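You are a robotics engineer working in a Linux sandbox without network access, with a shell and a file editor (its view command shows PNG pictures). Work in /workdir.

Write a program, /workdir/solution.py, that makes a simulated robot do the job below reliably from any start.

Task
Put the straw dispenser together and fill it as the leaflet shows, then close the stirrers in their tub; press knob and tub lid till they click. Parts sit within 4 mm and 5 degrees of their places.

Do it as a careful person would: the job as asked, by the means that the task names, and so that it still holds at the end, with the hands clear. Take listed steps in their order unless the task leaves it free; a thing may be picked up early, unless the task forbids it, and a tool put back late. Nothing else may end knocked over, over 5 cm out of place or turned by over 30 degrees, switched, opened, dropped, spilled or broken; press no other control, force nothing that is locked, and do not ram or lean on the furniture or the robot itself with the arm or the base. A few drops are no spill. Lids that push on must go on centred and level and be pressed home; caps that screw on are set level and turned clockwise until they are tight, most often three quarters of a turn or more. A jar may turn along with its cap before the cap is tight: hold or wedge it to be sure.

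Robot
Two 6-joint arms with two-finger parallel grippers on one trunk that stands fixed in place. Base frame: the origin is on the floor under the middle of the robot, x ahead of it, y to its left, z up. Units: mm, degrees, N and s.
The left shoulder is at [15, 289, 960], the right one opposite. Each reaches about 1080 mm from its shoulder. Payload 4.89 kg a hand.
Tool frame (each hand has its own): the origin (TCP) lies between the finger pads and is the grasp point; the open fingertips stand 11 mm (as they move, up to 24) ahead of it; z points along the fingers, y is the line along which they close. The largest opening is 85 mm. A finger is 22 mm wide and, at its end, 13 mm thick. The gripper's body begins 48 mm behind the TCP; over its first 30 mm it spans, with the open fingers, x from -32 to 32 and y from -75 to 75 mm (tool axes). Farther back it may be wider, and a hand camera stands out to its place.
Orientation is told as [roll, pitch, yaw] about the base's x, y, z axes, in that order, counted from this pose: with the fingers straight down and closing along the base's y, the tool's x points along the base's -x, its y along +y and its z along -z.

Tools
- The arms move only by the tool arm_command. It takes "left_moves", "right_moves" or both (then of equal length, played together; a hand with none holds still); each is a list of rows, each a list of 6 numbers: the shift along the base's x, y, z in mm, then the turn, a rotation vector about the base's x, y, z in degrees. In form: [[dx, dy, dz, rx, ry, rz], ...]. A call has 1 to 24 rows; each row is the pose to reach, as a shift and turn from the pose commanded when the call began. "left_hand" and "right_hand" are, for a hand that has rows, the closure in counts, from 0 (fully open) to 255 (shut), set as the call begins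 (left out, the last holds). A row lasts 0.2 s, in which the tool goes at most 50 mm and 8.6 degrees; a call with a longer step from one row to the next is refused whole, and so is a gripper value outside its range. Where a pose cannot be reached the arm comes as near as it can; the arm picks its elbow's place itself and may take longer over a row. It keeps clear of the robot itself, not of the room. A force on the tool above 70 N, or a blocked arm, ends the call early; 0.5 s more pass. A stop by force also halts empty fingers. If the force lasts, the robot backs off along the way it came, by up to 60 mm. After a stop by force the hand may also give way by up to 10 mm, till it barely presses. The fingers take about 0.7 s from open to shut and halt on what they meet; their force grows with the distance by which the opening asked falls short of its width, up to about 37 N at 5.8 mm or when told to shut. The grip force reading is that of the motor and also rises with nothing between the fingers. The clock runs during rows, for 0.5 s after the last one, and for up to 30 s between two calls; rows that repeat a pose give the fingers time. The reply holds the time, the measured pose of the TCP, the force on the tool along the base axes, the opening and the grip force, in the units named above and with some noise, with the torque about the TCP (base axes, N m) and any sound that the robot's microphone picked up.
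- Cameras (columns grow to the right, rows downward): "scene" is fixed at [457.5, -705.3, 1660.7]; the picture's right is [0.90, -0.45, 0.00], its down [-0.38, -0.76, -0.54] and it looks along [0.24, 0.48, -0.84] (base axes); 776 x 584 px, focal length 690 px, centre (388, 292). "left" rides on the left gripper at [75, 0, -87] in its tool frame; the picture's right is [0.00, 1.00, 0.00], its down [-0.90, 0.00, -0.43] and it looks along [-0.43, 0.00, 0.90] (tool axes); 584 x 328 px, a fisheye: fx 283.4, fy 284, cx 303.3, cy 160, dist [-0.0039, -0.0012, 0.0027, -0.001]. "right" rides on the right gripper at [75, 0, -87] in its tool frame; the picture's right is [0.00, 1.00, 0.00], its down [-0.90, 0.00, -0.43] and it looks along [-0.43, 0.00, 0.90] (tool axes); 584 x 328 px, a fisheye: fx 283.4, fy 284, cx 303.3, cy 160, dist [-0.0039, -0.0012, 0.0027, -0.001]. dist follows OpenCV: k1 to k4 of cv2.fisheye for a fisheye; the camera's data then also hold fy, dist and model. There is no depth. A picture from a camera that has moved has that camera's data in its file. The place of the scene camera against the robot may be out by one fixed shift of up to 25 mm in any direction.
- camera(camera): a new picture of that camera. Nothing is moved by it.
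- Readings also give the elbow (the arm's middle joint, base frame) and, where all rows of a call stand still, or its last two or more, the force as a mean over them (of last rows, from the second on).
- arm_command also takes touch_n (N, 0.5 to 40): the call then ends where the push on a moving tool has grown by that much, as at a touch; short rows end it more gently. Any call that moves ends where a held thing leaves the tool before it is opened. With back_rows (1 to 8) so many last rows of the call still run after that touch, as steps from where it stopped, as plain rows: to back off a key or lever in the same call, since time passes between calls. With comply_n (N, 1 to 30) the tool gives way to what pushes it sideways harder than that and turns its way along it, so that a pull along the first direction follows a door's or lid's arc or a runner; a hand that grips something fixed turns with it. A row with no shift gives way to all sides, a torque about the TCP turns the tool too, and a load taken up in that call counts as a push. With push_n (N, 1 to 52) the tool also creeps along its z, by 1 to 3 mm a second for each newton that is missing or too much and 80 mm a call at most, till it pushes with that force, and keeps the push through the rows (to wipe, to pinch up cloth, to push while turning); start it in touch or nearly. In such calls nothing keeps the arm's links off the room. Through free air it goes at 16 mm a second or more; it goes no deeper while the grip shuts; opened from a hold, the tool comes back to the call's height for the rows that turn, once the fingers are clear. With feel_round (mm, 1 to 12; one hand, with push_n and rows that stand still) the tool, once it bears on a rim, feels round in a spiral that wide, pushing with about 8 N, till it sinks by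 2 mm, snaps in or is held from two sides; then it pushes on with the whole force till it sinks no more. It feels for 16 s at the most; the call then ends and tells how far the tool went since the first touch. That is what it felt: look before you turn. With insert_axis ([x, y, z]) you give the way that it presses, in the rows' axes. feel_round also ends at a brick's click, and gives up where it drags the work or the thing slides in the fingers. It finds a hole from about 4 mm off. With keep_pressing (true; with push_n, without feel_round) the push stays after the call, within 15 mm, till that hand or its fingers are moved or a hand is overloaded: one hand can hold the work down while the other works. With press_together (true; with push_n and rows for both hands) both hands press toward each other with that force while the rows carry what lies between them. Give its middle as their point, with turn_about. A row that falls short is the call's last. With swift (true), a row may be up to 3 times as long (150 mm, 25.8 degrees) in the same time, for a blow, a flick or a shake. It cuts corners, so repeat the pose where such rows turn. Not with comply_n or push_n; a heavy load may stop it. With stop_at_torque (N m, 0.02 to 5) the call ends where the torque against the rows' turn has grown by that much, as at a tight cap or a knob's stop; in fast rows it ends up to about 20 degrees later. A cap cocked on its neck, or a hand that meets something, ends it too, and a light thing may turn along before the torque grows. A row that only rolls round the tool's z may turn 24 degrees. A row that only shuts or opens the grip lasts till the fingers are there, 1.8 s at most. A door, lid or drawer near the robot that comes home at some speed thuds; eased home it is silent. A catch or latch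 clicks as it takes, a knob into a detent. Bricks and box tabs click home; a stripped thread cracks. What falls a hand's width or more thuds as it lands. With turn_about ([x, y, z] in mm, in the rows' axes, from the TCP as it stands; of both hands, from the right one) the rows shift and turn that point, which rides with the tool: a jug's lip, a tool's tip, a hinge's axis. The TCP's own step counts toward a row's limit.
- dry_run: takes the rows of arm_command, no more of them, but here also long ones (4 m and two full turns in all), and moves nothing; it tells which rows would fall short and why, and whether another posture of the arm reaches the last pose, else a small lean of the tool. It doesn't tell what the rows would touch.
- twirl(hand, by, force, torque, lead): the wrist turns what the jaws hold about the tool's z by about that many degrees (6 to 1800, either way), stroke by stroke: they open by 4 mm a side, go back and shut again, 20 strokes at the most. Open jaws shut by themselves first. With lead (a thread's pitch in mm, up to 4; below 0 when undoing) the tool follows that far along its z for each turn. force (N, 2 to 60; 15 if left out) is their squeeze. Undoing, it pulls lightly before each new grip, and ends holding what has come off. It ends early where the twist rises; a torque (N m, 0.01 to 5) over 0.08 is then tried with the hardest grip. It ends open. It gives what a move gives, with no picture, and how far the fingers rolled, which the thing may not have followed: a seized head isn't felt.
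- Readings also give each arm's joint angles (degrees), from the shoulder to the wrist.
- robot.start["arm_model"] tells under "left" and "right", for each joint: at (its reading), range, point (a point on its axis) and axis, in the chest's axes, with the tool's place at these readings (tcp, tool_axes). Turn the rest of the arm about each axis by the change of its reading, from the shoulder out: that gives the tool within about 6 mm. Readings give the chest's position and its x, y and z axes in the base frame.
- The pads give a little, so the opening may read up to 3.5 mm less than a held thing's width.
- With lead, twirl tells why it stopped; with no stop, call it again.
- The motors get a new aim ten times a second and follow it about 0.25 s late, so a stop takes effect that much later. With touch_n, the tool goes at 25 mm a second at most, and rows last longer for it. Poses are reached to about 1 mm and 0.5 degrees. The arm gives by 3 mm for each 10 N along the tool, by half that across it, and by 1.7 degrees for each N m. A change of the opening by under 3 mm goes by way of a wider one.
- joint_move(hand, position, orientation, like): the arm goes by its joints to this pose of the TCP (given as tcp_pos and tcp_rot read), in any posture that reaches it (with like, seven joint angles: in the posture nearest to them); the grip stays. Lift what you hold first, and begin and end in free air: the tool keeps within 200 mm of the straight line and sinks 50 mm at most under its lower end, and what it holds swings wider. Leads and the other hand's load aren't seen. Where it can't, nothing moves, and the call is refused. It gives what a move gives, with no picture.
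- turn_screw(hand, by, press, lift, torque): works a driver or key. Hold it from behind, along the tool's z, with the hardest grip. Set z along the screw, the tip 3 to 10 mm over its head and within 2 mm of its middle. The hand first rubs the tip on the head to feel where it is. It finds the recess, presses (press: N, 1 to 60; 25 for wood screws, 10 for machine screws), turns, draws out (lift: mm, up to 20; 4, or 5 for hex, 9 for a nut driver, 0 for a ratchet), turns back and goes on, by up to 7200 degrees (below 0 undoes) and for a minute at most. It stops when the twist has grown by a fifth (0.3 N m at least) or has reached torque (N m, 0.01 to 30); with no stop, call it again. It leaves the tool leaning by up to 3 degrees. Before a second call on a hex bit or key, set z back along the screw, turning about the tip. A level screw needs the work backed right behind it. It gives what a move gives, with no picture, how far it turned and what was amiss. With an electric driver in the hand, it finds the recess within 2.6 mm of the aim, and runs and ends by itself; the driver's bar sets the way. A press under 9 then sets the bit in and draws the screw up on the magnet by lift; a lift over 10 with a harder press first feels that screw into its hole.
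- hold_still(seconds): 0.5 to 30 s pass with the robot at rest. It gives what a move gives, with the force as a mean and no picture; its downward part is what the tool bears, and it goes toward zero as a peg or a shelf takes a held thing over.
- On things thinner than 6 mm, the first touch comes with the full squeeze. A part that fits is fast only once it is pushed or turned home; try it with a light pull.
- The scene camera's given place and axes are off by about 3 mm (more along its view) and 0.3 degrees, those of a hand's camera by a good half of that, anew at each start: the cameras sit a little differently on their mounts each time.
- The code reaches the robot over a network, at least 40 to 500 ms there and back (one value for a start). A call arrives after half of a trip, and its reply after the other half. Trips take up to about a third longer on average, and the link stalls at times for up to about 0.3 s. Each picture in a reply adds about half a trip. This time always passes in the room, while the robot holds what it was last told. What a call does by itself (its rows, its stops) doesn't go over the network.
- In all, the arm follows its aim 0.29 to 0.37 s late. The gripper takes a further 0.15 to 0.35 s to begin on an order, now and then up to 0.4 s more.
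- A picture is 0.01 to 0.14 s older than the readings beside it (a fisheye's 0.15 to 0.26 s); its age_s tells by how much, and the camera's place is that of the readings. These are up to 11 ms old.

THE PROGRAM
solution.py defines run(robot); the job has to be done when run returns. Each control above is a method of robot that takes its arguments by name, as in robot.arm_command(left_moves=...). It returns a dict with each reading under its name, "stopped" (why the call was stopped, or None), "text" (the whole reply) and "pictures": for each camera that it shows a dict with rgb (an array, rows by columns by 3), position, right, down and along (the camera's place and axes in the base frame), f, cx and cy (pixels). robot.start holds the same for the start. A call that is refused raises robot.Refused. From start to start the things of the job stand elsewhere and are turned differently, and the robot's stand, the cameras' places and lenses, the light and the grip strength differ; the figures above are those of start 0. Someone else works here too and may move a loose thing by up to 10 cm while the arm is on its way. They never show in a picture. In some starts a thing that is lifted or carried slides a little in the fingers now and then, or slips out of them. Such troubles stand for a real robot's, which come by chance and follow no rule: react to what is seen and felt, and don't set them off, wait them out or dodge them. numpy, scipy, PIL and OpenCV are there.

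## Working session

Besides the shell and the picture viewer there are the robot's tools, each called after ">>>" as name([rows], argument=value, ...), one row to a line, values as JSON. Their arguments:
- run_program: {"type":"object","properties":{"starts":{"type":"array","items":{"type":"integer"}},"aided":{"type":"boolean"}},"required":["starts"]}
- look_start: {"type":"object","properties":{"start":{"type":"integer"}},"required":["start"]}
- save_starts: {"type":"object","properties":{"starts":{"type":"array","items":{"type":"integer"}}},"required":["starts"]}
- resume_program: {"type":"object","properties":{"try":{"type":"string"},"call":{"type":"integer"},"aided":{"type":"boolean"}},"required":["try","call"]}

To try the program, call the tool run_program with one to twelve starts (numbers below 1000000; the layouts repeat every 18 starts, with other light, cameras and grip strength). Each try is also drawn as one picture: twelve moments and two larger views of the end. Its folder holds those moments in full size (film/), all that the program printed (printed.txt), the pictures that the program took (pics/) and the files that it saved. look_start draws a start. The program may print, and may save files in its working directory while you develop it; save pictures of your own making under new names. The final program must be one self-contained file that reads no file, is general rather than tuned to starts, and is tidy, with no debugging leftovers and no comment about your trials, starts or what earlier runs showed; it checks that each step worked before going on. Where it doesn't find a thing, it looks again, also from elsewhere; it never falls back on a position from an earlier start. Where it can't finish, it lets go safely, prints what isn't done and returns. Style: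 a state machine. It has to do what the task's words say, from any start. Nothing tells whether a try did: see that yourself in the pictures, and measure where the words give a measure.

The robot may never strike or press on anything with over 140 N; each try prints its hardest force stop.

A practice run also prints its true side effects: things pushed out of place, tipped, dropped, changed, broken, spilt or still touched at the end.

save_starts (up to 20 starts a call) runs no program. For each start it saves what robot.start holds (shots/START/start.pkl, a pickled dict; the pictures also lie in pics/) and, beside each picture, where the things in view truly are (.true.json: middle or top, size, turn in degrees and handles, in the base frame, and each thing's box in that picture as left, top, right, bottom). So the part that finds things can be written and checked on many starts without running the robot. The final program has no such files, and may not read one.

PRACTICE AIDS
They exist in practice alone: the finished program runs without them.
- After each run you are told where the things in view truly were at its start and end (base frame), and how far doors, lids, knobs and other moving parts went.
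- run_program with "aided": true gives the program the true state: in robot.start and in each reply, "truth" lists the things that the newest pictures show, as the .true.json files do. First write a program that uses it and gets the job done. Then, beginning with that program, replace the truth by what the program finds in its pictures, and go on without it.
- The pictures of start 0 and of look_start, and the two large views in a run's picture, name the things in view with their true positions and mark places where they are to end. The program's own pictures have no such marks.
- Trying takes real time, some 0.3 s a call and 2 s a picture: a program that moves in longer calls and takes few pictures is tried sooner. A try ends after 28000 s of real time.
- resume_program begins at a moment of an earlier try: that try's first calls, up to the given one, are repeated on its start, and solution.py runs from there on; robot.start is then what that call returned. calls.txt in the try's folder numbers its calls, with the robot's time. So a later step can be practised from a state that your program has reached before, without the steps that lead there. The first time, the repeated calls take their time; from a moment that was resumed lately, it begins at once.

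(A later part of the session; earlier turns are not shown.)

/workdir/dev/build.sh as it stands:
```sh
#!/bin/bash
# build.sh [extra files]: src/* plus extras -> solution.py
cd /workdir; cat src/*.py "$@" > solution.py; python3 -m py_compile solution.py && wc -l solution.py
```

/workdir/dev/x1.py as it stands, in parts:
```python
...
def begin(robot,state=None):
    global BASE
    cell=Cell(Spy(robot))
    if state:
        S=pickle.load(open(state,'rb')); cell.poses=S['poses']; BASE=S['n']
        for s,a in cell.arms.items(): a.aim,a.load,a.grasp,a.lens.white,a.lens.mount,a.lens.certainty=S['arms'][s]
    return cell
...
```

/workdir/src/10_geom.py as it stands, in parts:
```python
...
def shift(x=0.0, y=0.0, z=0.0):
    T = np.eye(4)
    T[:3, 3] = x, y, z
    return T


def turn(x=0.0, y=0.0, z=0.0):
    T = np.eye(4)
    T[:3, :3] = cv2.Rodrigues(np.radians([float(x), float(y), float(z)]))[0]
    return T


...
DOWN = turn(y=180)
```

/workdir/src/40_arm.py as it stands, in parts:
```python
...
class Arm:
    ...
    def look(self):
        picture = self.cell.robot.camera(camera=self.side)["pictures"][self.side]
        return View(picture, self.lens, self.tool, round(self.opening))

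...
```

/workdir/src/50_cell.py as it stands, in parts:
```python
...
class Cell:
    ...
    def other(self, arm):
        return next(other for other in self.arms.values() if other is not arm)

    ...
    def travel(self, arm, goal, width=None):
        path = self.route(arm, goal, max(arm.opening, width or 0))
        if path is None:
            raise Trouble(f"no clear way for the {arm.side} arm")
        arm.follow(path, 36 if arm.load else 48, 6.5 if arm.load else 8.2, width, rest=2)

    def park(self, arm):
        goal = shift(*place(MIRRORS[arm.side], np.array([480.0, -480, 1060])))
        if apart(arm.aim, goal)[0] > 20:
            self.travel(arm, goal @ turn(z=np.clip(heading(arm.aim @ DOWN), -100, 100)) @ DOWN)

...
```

View /workdir/v/a.png

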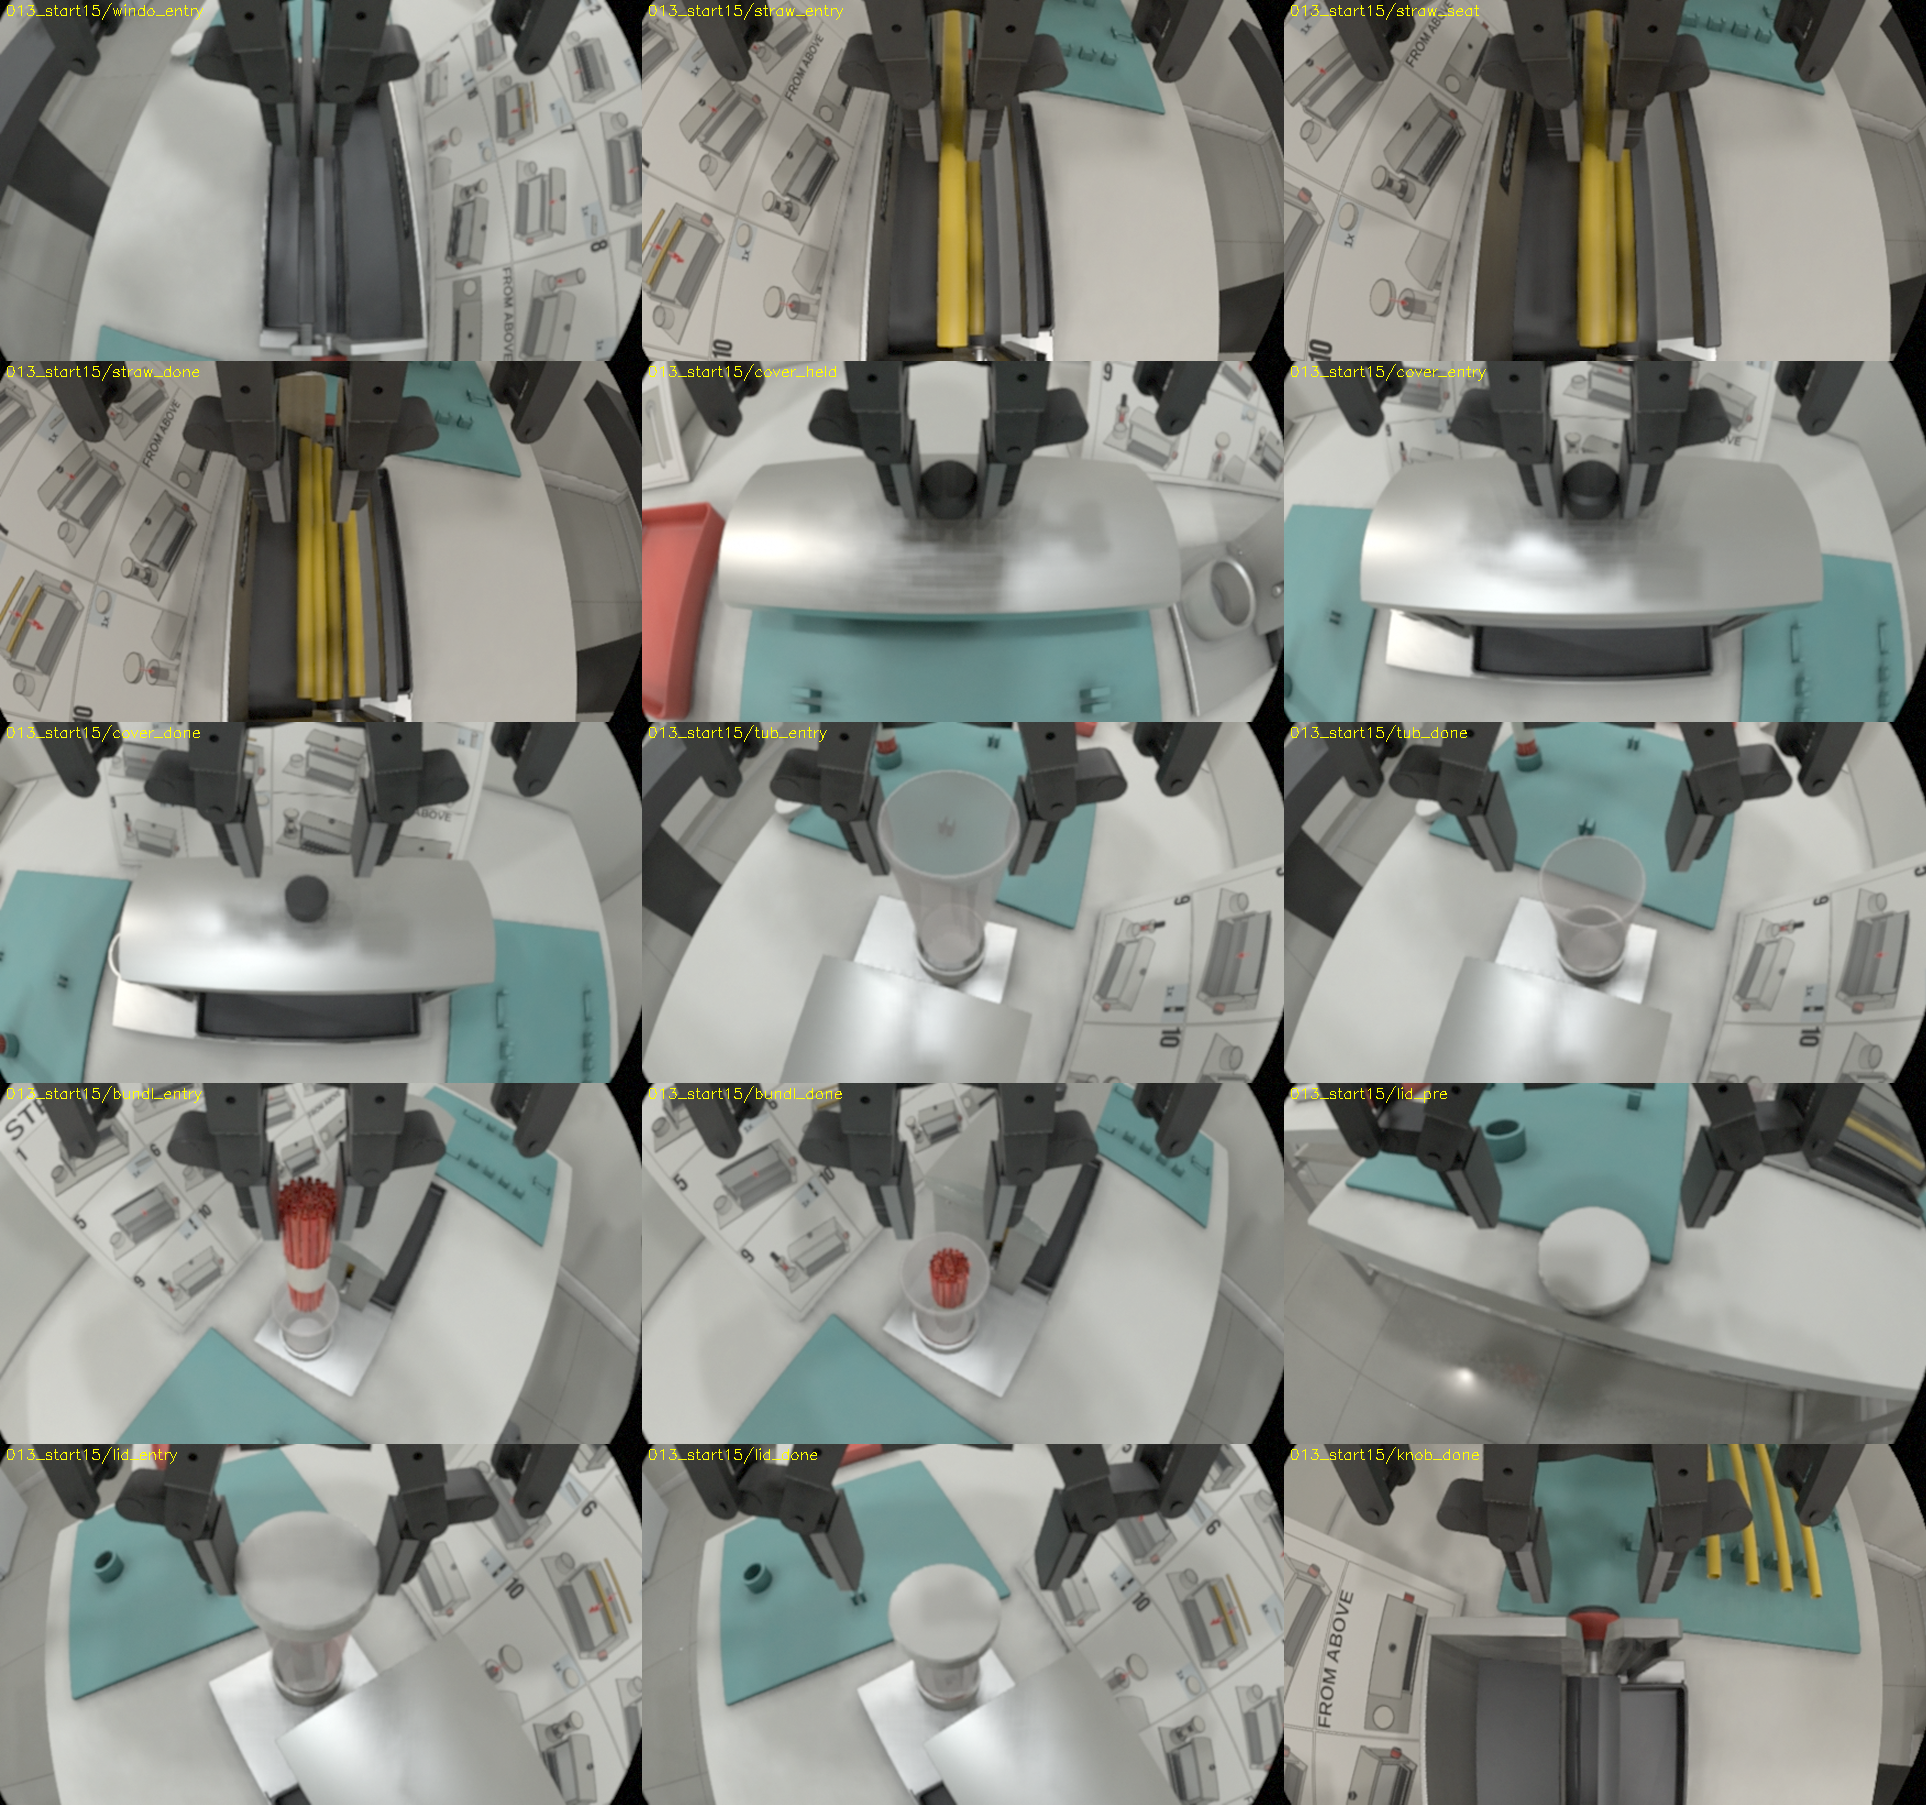

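```bash
cd /workdir && cat > dev/r2.py <<'E'
def run(robot):
    cell=begin(robot); out=[]
    R,L=cell.arms['right'],cell.arms['left']
    for arm,y0,y1 in((R,-380,-130),(L,280,30)):
        cell.park(cell.other(arm))
        for x,y,t in((520,y1,0),(720,y1,0),(800,y0,20),(740,y0,0),(520,y0,0)):
            cell.travel(arm,shift(x,y,1080)@turn(y=-t)@DOWN); arm.look()
            out.append(dict(pic=cell.robot.picture,tool=arm.tool,side=arm.side,truth=cell.robot.truth))
    pickle.dump(out,open('survey.pkl','wb'))
E
dev/build.sh dev/x1.py dev/r2.py
```

```text
1023 solution.py
```

>>> run_program(starts=[18,19,20,21,22,23,24,25,26], aided=true)

```text
start 18: the program ran to its end; ended at 36 s after 22 calls; force stops 0; side effects: none; picture: runs/014_start18/film.png
truly, at the start (base frame, mm): dispenser case middle [757.0, -228.0, 802.0], turned 3.0 degrees; jumbo straw middle [775.0, -484.0, 767.0], turned -176.0 degrees; jumbo straw middle [744.0, -486.0, 767.0], turned -176.0 degrees; jumbo straw middle [713.0, -488.0, 767.0], turned -176.0 degrees; jumbo straw middle [682.0, -491.0, 767.0], turned -176.0 degrees; straw trough middle [963.0, -456.0, 754.0], turned 172.0 degrees; grooved roller middle [817.0, -480.0, 766.0], turned 4.0 degrees; dispenser window middle [778.0, 131.0, 790.0], turned -89.0 degrees; dispenser cover middle [928.0, 129.0, 771.0], turned -172.0 degrees; slim stirrer tub middle [665.0, 190.0, 807.0], turned 92.0 degrees; stirrer bundle middle [668.0, 128.0, 805.0], turned -89.0 degrees; roller knob middle [636.0, -494.0, 765.0], turned 4.0 degrees; slim tub lid middle [631.0, 13.0, 754.0], turned -67.0 degrees; tub parts board middle [763.0, 130.0, 755.0], turned -89.0 degrees; straw parts board middle [766.0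, -484.0, 753.0], turned -86.0 degrees
truly, at the end (base frame, mm): dispenser case middle [757.0, -228.0, 802.0], turned 3.0 degrees; jumbo straw middle [775.0, -484.0, 767.0], turned -176.0 degrees; jumbo straw middle [744.0, -486.0, 767.0], turned -176.0 degrees; jumbo straw middle [713.0, -488.0, 767.0], turned -176.0 degrees; jumbo straw middle [682.0, -491.0, 767.0], turned -176.0 degrees; straw trough middle [963.0, -456.0, 754.0], turned 172.0 degrees; grooved roller middle [817.0, -480.0, 766.0], turned 4.0 degrees; dispenser window middle [778.0, 131.0, 790.0], turned -89.0 degrees; dispenser cover middle [928.0, 129.0, 771.0], turned -172.0 degrees; slim stirrer tub middle [665.0, 190.0, 807.0], turned 92.0 degrees; stirrer bundle middle [668.0, 128.0, 805.0], turned -89.0 degrees; roller knob middle [636.0, -494.0, 765.0], turned 4.0 degrees; slim tub lid middle [631.0, 13.0, 754.0], turned -67.0 degrees; straw parts board middle [766.0, -484.0, 753.0], turned -86.0 degrees; tub parts board middle [763.0, 130.0, 755.0], turned -89.0 degrees

start 19: the program ran to its end; ended at 33 s after 22 calls; force stops 0; side effects: none; picture: runs/014_start19/film.png
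truly, at the start (base frame, mm): dispenser case middle [808.0, -19.0, 802.0], turned 40.0 degrees; jumbo straw middle [823.0, -350.0, 767.0], turned 178.0 degrees; jumbo straw middle [792.0, -349.0, 767.0], turned 178.0 degrees; jumbo straw middle [761.0, -348.0, 767.0], turned 178.0 degrees; jumbo straw middle [730.0, -347.0, 767.0], turned 178.0 degrees; straw trough middle [987.0, -363.0, 755.0], turned 75.0 degrees; grooved roller middle [865.0, -351.0, 766.0], turned -2.0 degrees; dispenser window middle [839.0, 319.0, 790.0], turned -83.0 degrees; dispenser cover middle [928.0, 330.0, 771.0], turned -83.0 degrees; slim stirrer tub middle [740.0, 412.0, 807.0], turned 20.0 degrees; stirrer bundle middle [729.0, 307.0, 805.0], turned -83.0 degrees; roller knob middle [683.0, -346.0, 765.0], turned -2.0 degrees; slim tub lid middle [702.0, 190.0, 754.0], turned -178.0 degrees; tub parts board middle [824.0, 318.0, 755.0], turned -83.0 degrees; straw parts board middle [814.0, -350.0, 753.0], turned -92.0 degrees; scrap tray middle [885.0, 560.0, 755.0], turned -90.0 degrees
truly, at the end (base frame, mm): dispenser case middle [808.0, -19.0, 802.0], turned 40.0 degrees; jumbo straw middle [823.0, -350.0, 767.0], turned 178.0 degrees; jumbo straw middle [792.0, -349.0, 767.0], turned 178.0 degrees; jumbo straw middle [761.0, -348.0, 767.0], turned 178.0 degrees; jumbo straw middle [730.0, -347.0, 767.0], turned 178.0 degrees; straw trough middle [987.0, -363.0, 755.0], turned 75.0 degrees; grooved roller middle [865.0, -351.0, 766.0], turned -2.0 degrees; dispenser window middle [839.0, 319.0, 790.0], turned -83.0 degrees; dispenser cover middle [928.0, 330.0, 771.0], turned -83.0 degrees; slim stirrer tub middle [740.0, 412.0, 807.0], turned 20.0 degrees; stirrer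 bundle middle [729.0, 307.0, 805.0], turned -83.0 degrees; roller knob middle [683.0, -346.0, 765.0], turned -2.0 degrees; slim tub lid middle [702.0, 190.0, 754.0], turned -178.0 degrees

start 20: the program ran to its end; ended at 35 s after 22 calls; force stops 0; side effects: none; picture: runs/014_start20/film.png
truly, at the start (base frame, mm): dispenser case middle [808.0, -69.0, 802.0], turned 150.0 degrees; jumbo straw middle [841.0, -391.0, 767.0], turned 180.0 degrees; jumbo straw middle [810.0, -391.0, 767.0], turned 180.0 degrees; jumbo straw middle [779.0, -390.0, 767.0], turned 180.0 degrees; jumbo straw middle [748.0, -390.0, 767.0], turned 180.0 degrees; straw trough middle [1033.0, -376.0, 754.0], turned -171.0 degrees; grooved roller middle [884.0, -391.0, 766.0], turned 0.0 degrees; dispenser window middle [844.0, 262.0, 790.0], turned -87.0 degrees; dispenser cover middle [934.0, 266.0, 771.0], turned -87.0 degrees; slim stirrer tub middle [787.0, 241.0, 807.0], turned 0.0 degrees; stirrer bundle middle [734.0, 257.0, 805.0], turned -87.0 degrees; roller knob middle [702.0, -390.0, 765.0], turned 0.0 degrees; slim tub lid middle [661.0, 219.0, 752.0], turned -164.0 degrees; straw parts board middle [833.0, -391.0, 753.0], turned -90.0 degrees
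truly, at the end (base frame, mm): dispenser case middle [808.0, -69.0, 802.0], turned 150.0 degrees; jumbo straw middle [841.0, -391.0, 767.0], turned 180.0 degrees; jumbo straw middle [810.0, -391.0, 767.0], turned 180.0 degrees; jumbo straw middle [779.0, -390.0, 767.0], turned 180.0 degrees; jumbo straw middle [748.0, -390.0, 767.0], turned 180.0 degrees; straw trough middle [1033.0, -376.0, 754.0], turned -171.0 degrees; grooved roller middle [884.0, -391.0, 766.0], turned 0.0 degrees; dispenser window middle [844.0, 262.0, 790.0], turned -87.0 degrees; dispenser cover middle [934.0, 266.0, 771.0], turned -87.0 degrees; slim stirrer tub middle [787.0, 241.0, 807.0], turned 0.0 degrees; stirrer bundle middle [734.0, 257.0, 805.0], turned -87.0 degrees; roller knob middle [702.0, -390.0, 765.0], turned 0.0 degrees; slim tub lid middle [661.0, 219.0, 752.0], turned -164.0 degrees

start 21: the program ran to its end; ended at 36 s after 22 calls; force stops 0; side effects: none; picture: runs/014_start21/film.png
truly, at the start (base frame, mm): dispenser case middle [770.0, -112.0, 802.0], turned 158.0 degrees; jumbo straw middle [784.0, -395.0, 767.0], turned -180.0 degrees; jumbo straw middle [753.0, -395.0, 767.0], turned -180.0 degrees; jumbo straw middle [722.0, -395.0, 767.0], turned -180.0 degrees; jumbo straw middle [691.0, -395.0, 767.0], turned -180.0 degrees; straw trough middle [897.0, -395.0, 756.0], turned -90.0 degrees; grooved roller middle [826.0, -395.0, 766.0], turned 0.0 degrees; dispenser window middle [796.0, 242.0, 790.0], turned -88.0 degrees; dispenser cover middle [982.0, 258.0, 769.0], turned -21.0 degrees; slim stirrer tub middle [713.0, 328.0, 807.0], turned -54.0 degrees; stirrer bundle middle [686.0, 239.0, 805.0], turned -88.0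 degrees; roller knob middle [644.0, -395.0, 765.0], turned 0.0 degrees; slim tub lid middle [629.0, 309.0, 754.0], turned -163.0 degrees; straw parts board middle [775.0, -395.0, 753.0], turned -90.0 degrees; tub parts board middle [781.0, 242.0, 755.0], turned -88.0 degrees
truly, at the end (base frame, mm): dispenser case middle [770.0, -112.0, 802.0], turned 158.0 degrees; jumbo straw middle [784.0, -395.0, 767.0], turned -180.0 degrees; jumbo straw middle [753.0, -395.0, 767.0], turned -180.0 degrees; jumbo straw middle [722.0, -395.0, 767.0], turned -180.0 degrees; jumbo straw middle [691.0, -395.0, 767.0], turned -180.0 degrees; straw trough middle [897.0, -395.0, 756.0], turned -90.0 degrees; grooved roller middle [826.0, -395.0, 766.0], turned 0.0 degrees; dispenser window middle [796.0, 242.0, 790.0], turned -88.0 degrees; dispenser cover middle [982.0, 258.0, 769.0], turned -21.0 degrees; slim stirrer tub middle [713.0, 328.0, 807.0], turned -54.0 degrees; stirrer bundle middle [686.0, 239.0, 805.0], turned -88.0 degrees; roller knob middle [644.0, -395.0, 765.0], turned 0.0 degrees; slim tub lid middle [629.0, 309.0, 754.0], turned -163.0 degrees; tub parts board middle [781.0, 242.0, 755.0], turned -88.0 degrees; straw parts board middle [775.0, -395.0, 753.0], turned -90.0 degrees

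start 22: the program ran to its end; ended at 40 s after 22 calls; force stops 0; side effects: none; picture: runs/014_start22/film.png
truly, at the start (base frame, mm): dispenser case middle [620.0, -68.0, 802.0], turned -173.0 degrees; jumbo straw middle [639.0, -456.0, 767.0], turned 179.0 degrees; jumbo straw middle [608.0, -455.0, 767.0], turned 179.0 degrees; jumbo straw middle [577.0, -455.0, 767.0], turned 179.0 degrees; jumbo straw middle [546.0, -454.0, 767.0], turned 179.0 degrees; straw trough middle [825.0, -518.0, 754.0], turned -160.0 degrees; grooved roller middle [681.0, -457.0, 766.0], turned -1.0 degrees; dispenser window middle [640.0, 205.0, 790.0], turned -90.0 degrees; dispenser cover middle [787.0, 230.0, 771.0], turned 128.0 degrees; slim stirrer tub middle [470.0, 311.0, 807.0], turned -160.0 degrees; stirrer bundle middle [530.0, 205.0, 805.0], turned -90.0 degrees; roller knob middle [499.0, -453.0, 765.0], turned -1.0 degrees; slim tub lid middle [462.0, 137.0, 753.0], turned 111.0 degrees; straw parts board middle [630.0, -456.0, 753.0], turned -91.0 degrees; tub parts board middle [625.0, 205.0, 755.0], turned -90.0 degrees; dispenser leaflet middle [910.0, -135.0, 873.0], turned -90.0 degrees
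truly, at the end (base frame, mm): dispenser case middle [620.0, -68.0, 802.0], turned -173.0 degrees; jumbo straw middle [639.0, -456.0, 767.0], turned 179.0 degrees; jumbo straw middle [608.0, -455.0, 767.0], turned 179.0 degrees; jumbo straw middle [577.0, -455.0, 767.0], turned 179.0 degrees; jumbo straw middle [546.0, -454.0, 767.0], turned 179.0 degrees; straw trough middle [825.0, -518.0, 754.0], turned -160.0 degrees; grooved roller middle [681.0, -457.0, 766.0], turned -1.0 degrees; dispenser window middle [640.0, 205.0, 790.0], turned -90.0 degrees; dispenser cover middle [787.0, 230.0, 771.0], turned 128.0 degrees; slim stirrer tub middle [470.0, 311.0, 807.0], turned -160.0 degrees; stirrer bundle middle [530.0, 205.0, 805.0], turned -90.0 degrees; roller knob middle [499.0, -453.0, 765.0], turned -1.0 degrees; slim tub lid middle [462.0, 137.0, 753.0], turned 111.0 degrees; straw parts board middle [630.0, -456.0, 753.0], turned -91.0 degrees; tub parts board middle [625.0, 205.0, 755.0], turned -90.0 degrees; scrap tray middle [685.0, 460.0, 755.0], turned -90.0 degrees

start 23: the program ran to its end; ended at 39 s after 22 calls; force stops 0; side effects: none; picture: runs/014_start23/film.png
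truly, at the start (base frame, mm): dispenser case middle [715.0, -124.0, 802.0], turned -164.0 degrees; jumbo straw middle [717.0, -437.0, 767.0], turned 177.0 degrees; jumbo straw middle [686.0, -435.0, 767.0], turned 177.0 degrees; jumbo straw middle [655.0, -433.0, 767.0], turned 177.0 degrees; jumbo straw middle [624.0, -432.0, 767.0], turned 177.0 degrees; straw trough middle [927.0, -408.0, 754.0], turned 170.0 degrees; grooved roller middle [759.0, -439.0, 766.0], turned -3.0 degrees; dispenser window middle [741.0, 200.0, 790.0], turned -89.0 degrees; dispenser cover middle [905.0, 236.0, 768.0], turned -90.0 degrees; slim stirrer tub middle [605.0, 322.0, 807.0], turned -53.0 degrees; stirrer bundle middle [631.0, 198.0, 805.0], turned -89.0 degrees; roller knob middle [577.0, -429.0, 765.0], turned -3.0 degrees; slim tub lid middle [557.0, 56.0, 750.0], turned -57.0 degrees; straw parts board middle [708.0, -436.0, 753.0], turned -93.0 degrees; tub parts board middle [726.0, 200.0, 755.0], turned -89.0 degrees
truly, at the end (base frame, mm): dispenser case middle [715.0, -124.0, 802.0], turned -164.0 degrees; jumbo straw middle [717.0, -437.0, 767.0], turned 177.0 degrees; jumbo straw middle [686.0, -435.0, 767.0], turned 177.0 degrees; jumbo straw middle [655.0, -433.0, 767.0], turned 177.0 degrees; jumbo straw middle [624.0, -432.0, 767.0], turned 177.0 degrees; straw trough middle [927.0, -408.0, 754.0], turned 170.0 degrees; grooved roller middle [759.0, -439.0, 766.0], turned -3.0 degrees; dispenser window middle [741.0, 200.0, 790.0], turned -89.0 degrees; dispenser cover middle [905.0, 236.0, 768.0], turned -90.0 degrees; slim stirrer tub middle [605.0, 322.0, 807.0], turned -53.0 degrees; stirrer bundle middle [631.0, 198.0, 805.0], turned -89.0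 degrees; roller knob middle [577.0, -429.0, 765.0], turned -3.0 degrees; slim tub lid middle [557.0, 56.0, 750.0], turned -57.0 degrees; straw parts board middle [708.0, -436.0, 753.0], turned -93.0 degrees; tub parts board middle [726.0, 200.0, 755.0], turned -89.0 degrees

start 24: the program ran to its end; ended at 35 s after 22 calls; force stops 0; side effects: none; picture: runs/014_start24/film.png
truly, at the start (base frame, mm): dispenser case middle [769.0, -20.0, 802.0], turned -92.0 degrees; jumbo straw middle [774.0, -353.0, 767.0], turned -179.0 degrees; jumbo straw middle [743.0, -353.0, 767.0], turned -179.0 degrees; jumbo straw middle [712.0, -354.0, 767.0], turned -179.0 degrees; jumbo straw middle [681.0, -354.0, 767.0], turned -179.0 degrees; straw trough middle [941.0, -402.0, 755.0], turned 62.0 degrees; grooved roller middle [817.0, -352.0, 766.0], turned 1.0 degrees; dispenser window middle [795.0, 307.0, 790.0], turned -89.0 degrees; dispenser cover middle [964.0, 307.0, 770.0], turned 171.0 degrees; slim stirrer tub middle [653.0, 429.0, 807.0], turned 38.0 degrees; stirrer bundle middle [685.0, 305.0, 805.0], turned -89.0 degrees; roller knob middle [635.0, -355.0, 765.0], turned 1.0 degrees; slim tub lid middle [631.0, 185.0, 752.0], turned -20.0 degrees; straw parts board middle [766.0, -353.0, 753.0], turned -89.0 degrees; tub parts board middle [780.0, 306.0, 755.0], turned -89.0 degrees
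truly, at the end (base frame, mm): dispenser case middle [769.0, -20.0, 802.0], turned -92.0 degrees; jumbo straw middle [774.0, -353.0, 767.0], turned -179.0 degrees; jumbo straw middle [743.0, -353.0, 767.0], turned -179.0 degrees; jumbo straw middle [712.0, -354.0, 767.0], turned -179.0 degrees; jumbo straw middle [681.0, -354.0, 767.0], turned -179.0 degrees; straw trough middle [941.0, -402.0, 755.0], turned 62.0 degrees; grooved roller middle [817.0, -352.0, 766.0], turned 1.0 degrees; dispenser window middle [795.0, 307.0, 790.0], turned -89.0 degrees; dispenser cover middle [964.0, 307.0, 770.0], turned 171.0 degrees; slim stirrer tub middle [653.0, 429.0, 807.0], turned 38.0 degrees; stirrer bundle middle [685.0, 305.0, 805.0], turned -89.0 degrees; roller knob middle [635.0, -355.0, 765.0], turned 1.0 degrees; slim tub lid middle [631.0, 185.0, 752.0], turned -20.0 degrees; tub parts board middle [780.0, 306.0, 755.0], turned -89.0 degrees; straw parts board middle [766.0, -353.0, 753.0], turned -89.0 degrees

start 25: the program ran to its end; ended at 38 s after 22 calls; force stops 0; side effects: none; picture: runs/014_start25/film.png
truly, at the start (base frame, mm): dispenser case middle [723.0, -173.0, 802.0], turned -28.0 degrees; jumbo straw middle [740.0, -489.0, 767.0], turned -177.0 degrees; jumbo straw middle [709.0, -490.0, 767.0], turned -177.0 degrees; jumbo straw middle [678.0, -492.0, 767.0], turned -177.0 degrees; jumbo straw middle [647.0, -493.0, 767.0], turned -177.0 degrees; straw trough middle [922.0, -541.0, 755.0], turned 45.0 degrees; grooved roller middle [782.0, -487.0, 766.0], turned 3.0 degrees; dispenser window middle [740.0, 155.0, 790.0], turned -90.0 degrees; dispenser cover middle [830.0, 155.0, 771.0], turned -90.0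 degrees; slim stirrer tub middle [574.0, 284.0, 807.0], turned 101.0 degrees; stirrer bundle middle [630.0, 155.0, 805.0], turned -90.0 degrees; roller knob middle [600.0, -495.0, 765.0], turned 3.0 degrees; slim tub lid middle [559.0, 133.0, 753.0], turned -27.0 degrees; tub parts board middle [725.0, 155.0, 755.0], turned -90.0 degrees; straw parts board middle [731.0, -489.0, 753.0], turned -87.0 degrees
truly, at the end (base frame, mm): dispenser case middle [723.0, -173.0, 802.0], turned -28.0 degrees; jumbo straw middle [740.0, -489.0, 767.0], turned -177.0 degrees; jumbo straw middle [709.0, -490.0, 767.0], turned -177.0 degrees; jumbo straw middle [678.0, -492.0, 767.0], turned -177.0 degrees; jumbo straw middle [647.0, -493.0, 767.0], turned -177.0 degrees; straw trough middle [922.0, -541.0, 755.0], turned 45.0 degrees; grooved roller middle [782.0, -487.0, 766.0], turned 3.0 degrees; dispenser window middle [740.0, 155.0, 790.0], turned -90.0 degrees; dispenser cover middle [830.0, 155.0, 771.0], turned -90.0 degrees; slim stirrer tub middle [574.0, 284.0, 807.0], turned 101.0 degrees; stirrer bundle middle [630.0, 155.0, 805.0], turned -90.0 degrees; roller knob middle [600.0, -495.0, 765.0], turned 3.0 degrees; slim tub lid middle [559.0, 133.0, 753.0], turned -27.0 degrees; straw parts board middle [731.0, -489.0, 753.0], turned -87.0 degrees; tub parts board middle [725.0, 155.0, 755.0], turned -90.0 degrees; scrap tray middle [785.0, 410.0, 755.0], turned -90.0 degrees

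start 26: the program ran to its end; ended at 41 s after 22 calls; force stops 0; side effects: none; picture: runs/014_start26/film.png
truly, at the start (base frame, mm): dispenser case middle [667.0, 9.0, 802.0], turned -15.0 degrees; jumbo straw middle [691.0, -323.0, 767.0], turned 179.0 degrees; jumbo straw middle [660.0, -322.0, 767.0], turned 179.0 degrees; jumbo straw middle [629.0, -322.0, 767.0], turned 179.0 degrees; jumbo straw middle [598.0, -321.0, 767.0], turned 179.0 degrees; straw trough middle [873.0, -379.0, 754.0], turned 108.0 degrees; grooved roller middle [734.0, -324.0, 766.0], turned -1.0 degrees; dispenser window middle [682.0, 310.0, 790.0], turned -87.0 degrees; dispenser cover middle [836.0, 337.0, 770.0], turned 27.0 degrees; slim stirrer tub middle [591.0, 404.0, 807.0], turned -35.0 degrees; stirrer bundle middle [572.0, 305.0, 805.0], turned -87.0 degrees; roller knob middle [552.0, -320.0, 765.0], turned -1.0 degrees; slim tub lid middle [523.0, 216.0, 754.0], turned -52.0 degrees; tub parts board middle [667.0, 309.0, 755.0], turned -87.0 degrees; straw parts board middle [683.0, -323.0, 753.0], turned -91.0 degrees
truly, at the end (base frame, mm): dispenser case middle [667.0, 9.0, 802.0], turned -15.0 degrees; jumbo straw middle [691.0, -323.0, 767.0], turned 179.0 degrees; jumbo straw middle [660.0, -322.0, 767.0], turned 179.0 degrees; jumbo straw middle [629.0, -322.0, 767.0], turned 179.0 degrees; jumbo straw middle [598.0, -321.0, 767.0], turned 179.0 degrees; straw trough middle [873.0, -379.0, 754.0], turned 108.0 degrees; grooved roller middle [734.0, -324.0, 766.0], turned -1.0 degrees; dispenser window middle [682.0, 310.0, 790.0], turned -87.0 degrees; dispenser cover middle [836.0, 337.0, 770.0], turned 27.0 degrees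; slim stirrer tub middle [591.0, 404.0, 807.0], turned -35.0 degrees; stirrer bundle middle [572.0, 305.0, 805.0], turned -87.0 degrees; roller knob middle [552.0, -320.0, 765.0], turned -1.0 degrees; slim tub lid middle [523.0, 216.0, 754.0], turned -52.0 degrees; tub parts board middle [667.0, 309.0, 755.0], turned -87.0 degrees; straw parts board middle [683.0, -323.0, 753.0], turned -91.0 degrees
```

```bash
cd /workdir; ls runs
```

```text
002_start0
003_start13
004_start4
005_start4
006_start4
007_start4
008_start4
009_start15
010_start15
011_start15
012_start15
013_start15
014_start18
014_start19
014_start20
014_start21
014_start22
014_start23
014_start24
014_start25
014_start26
```

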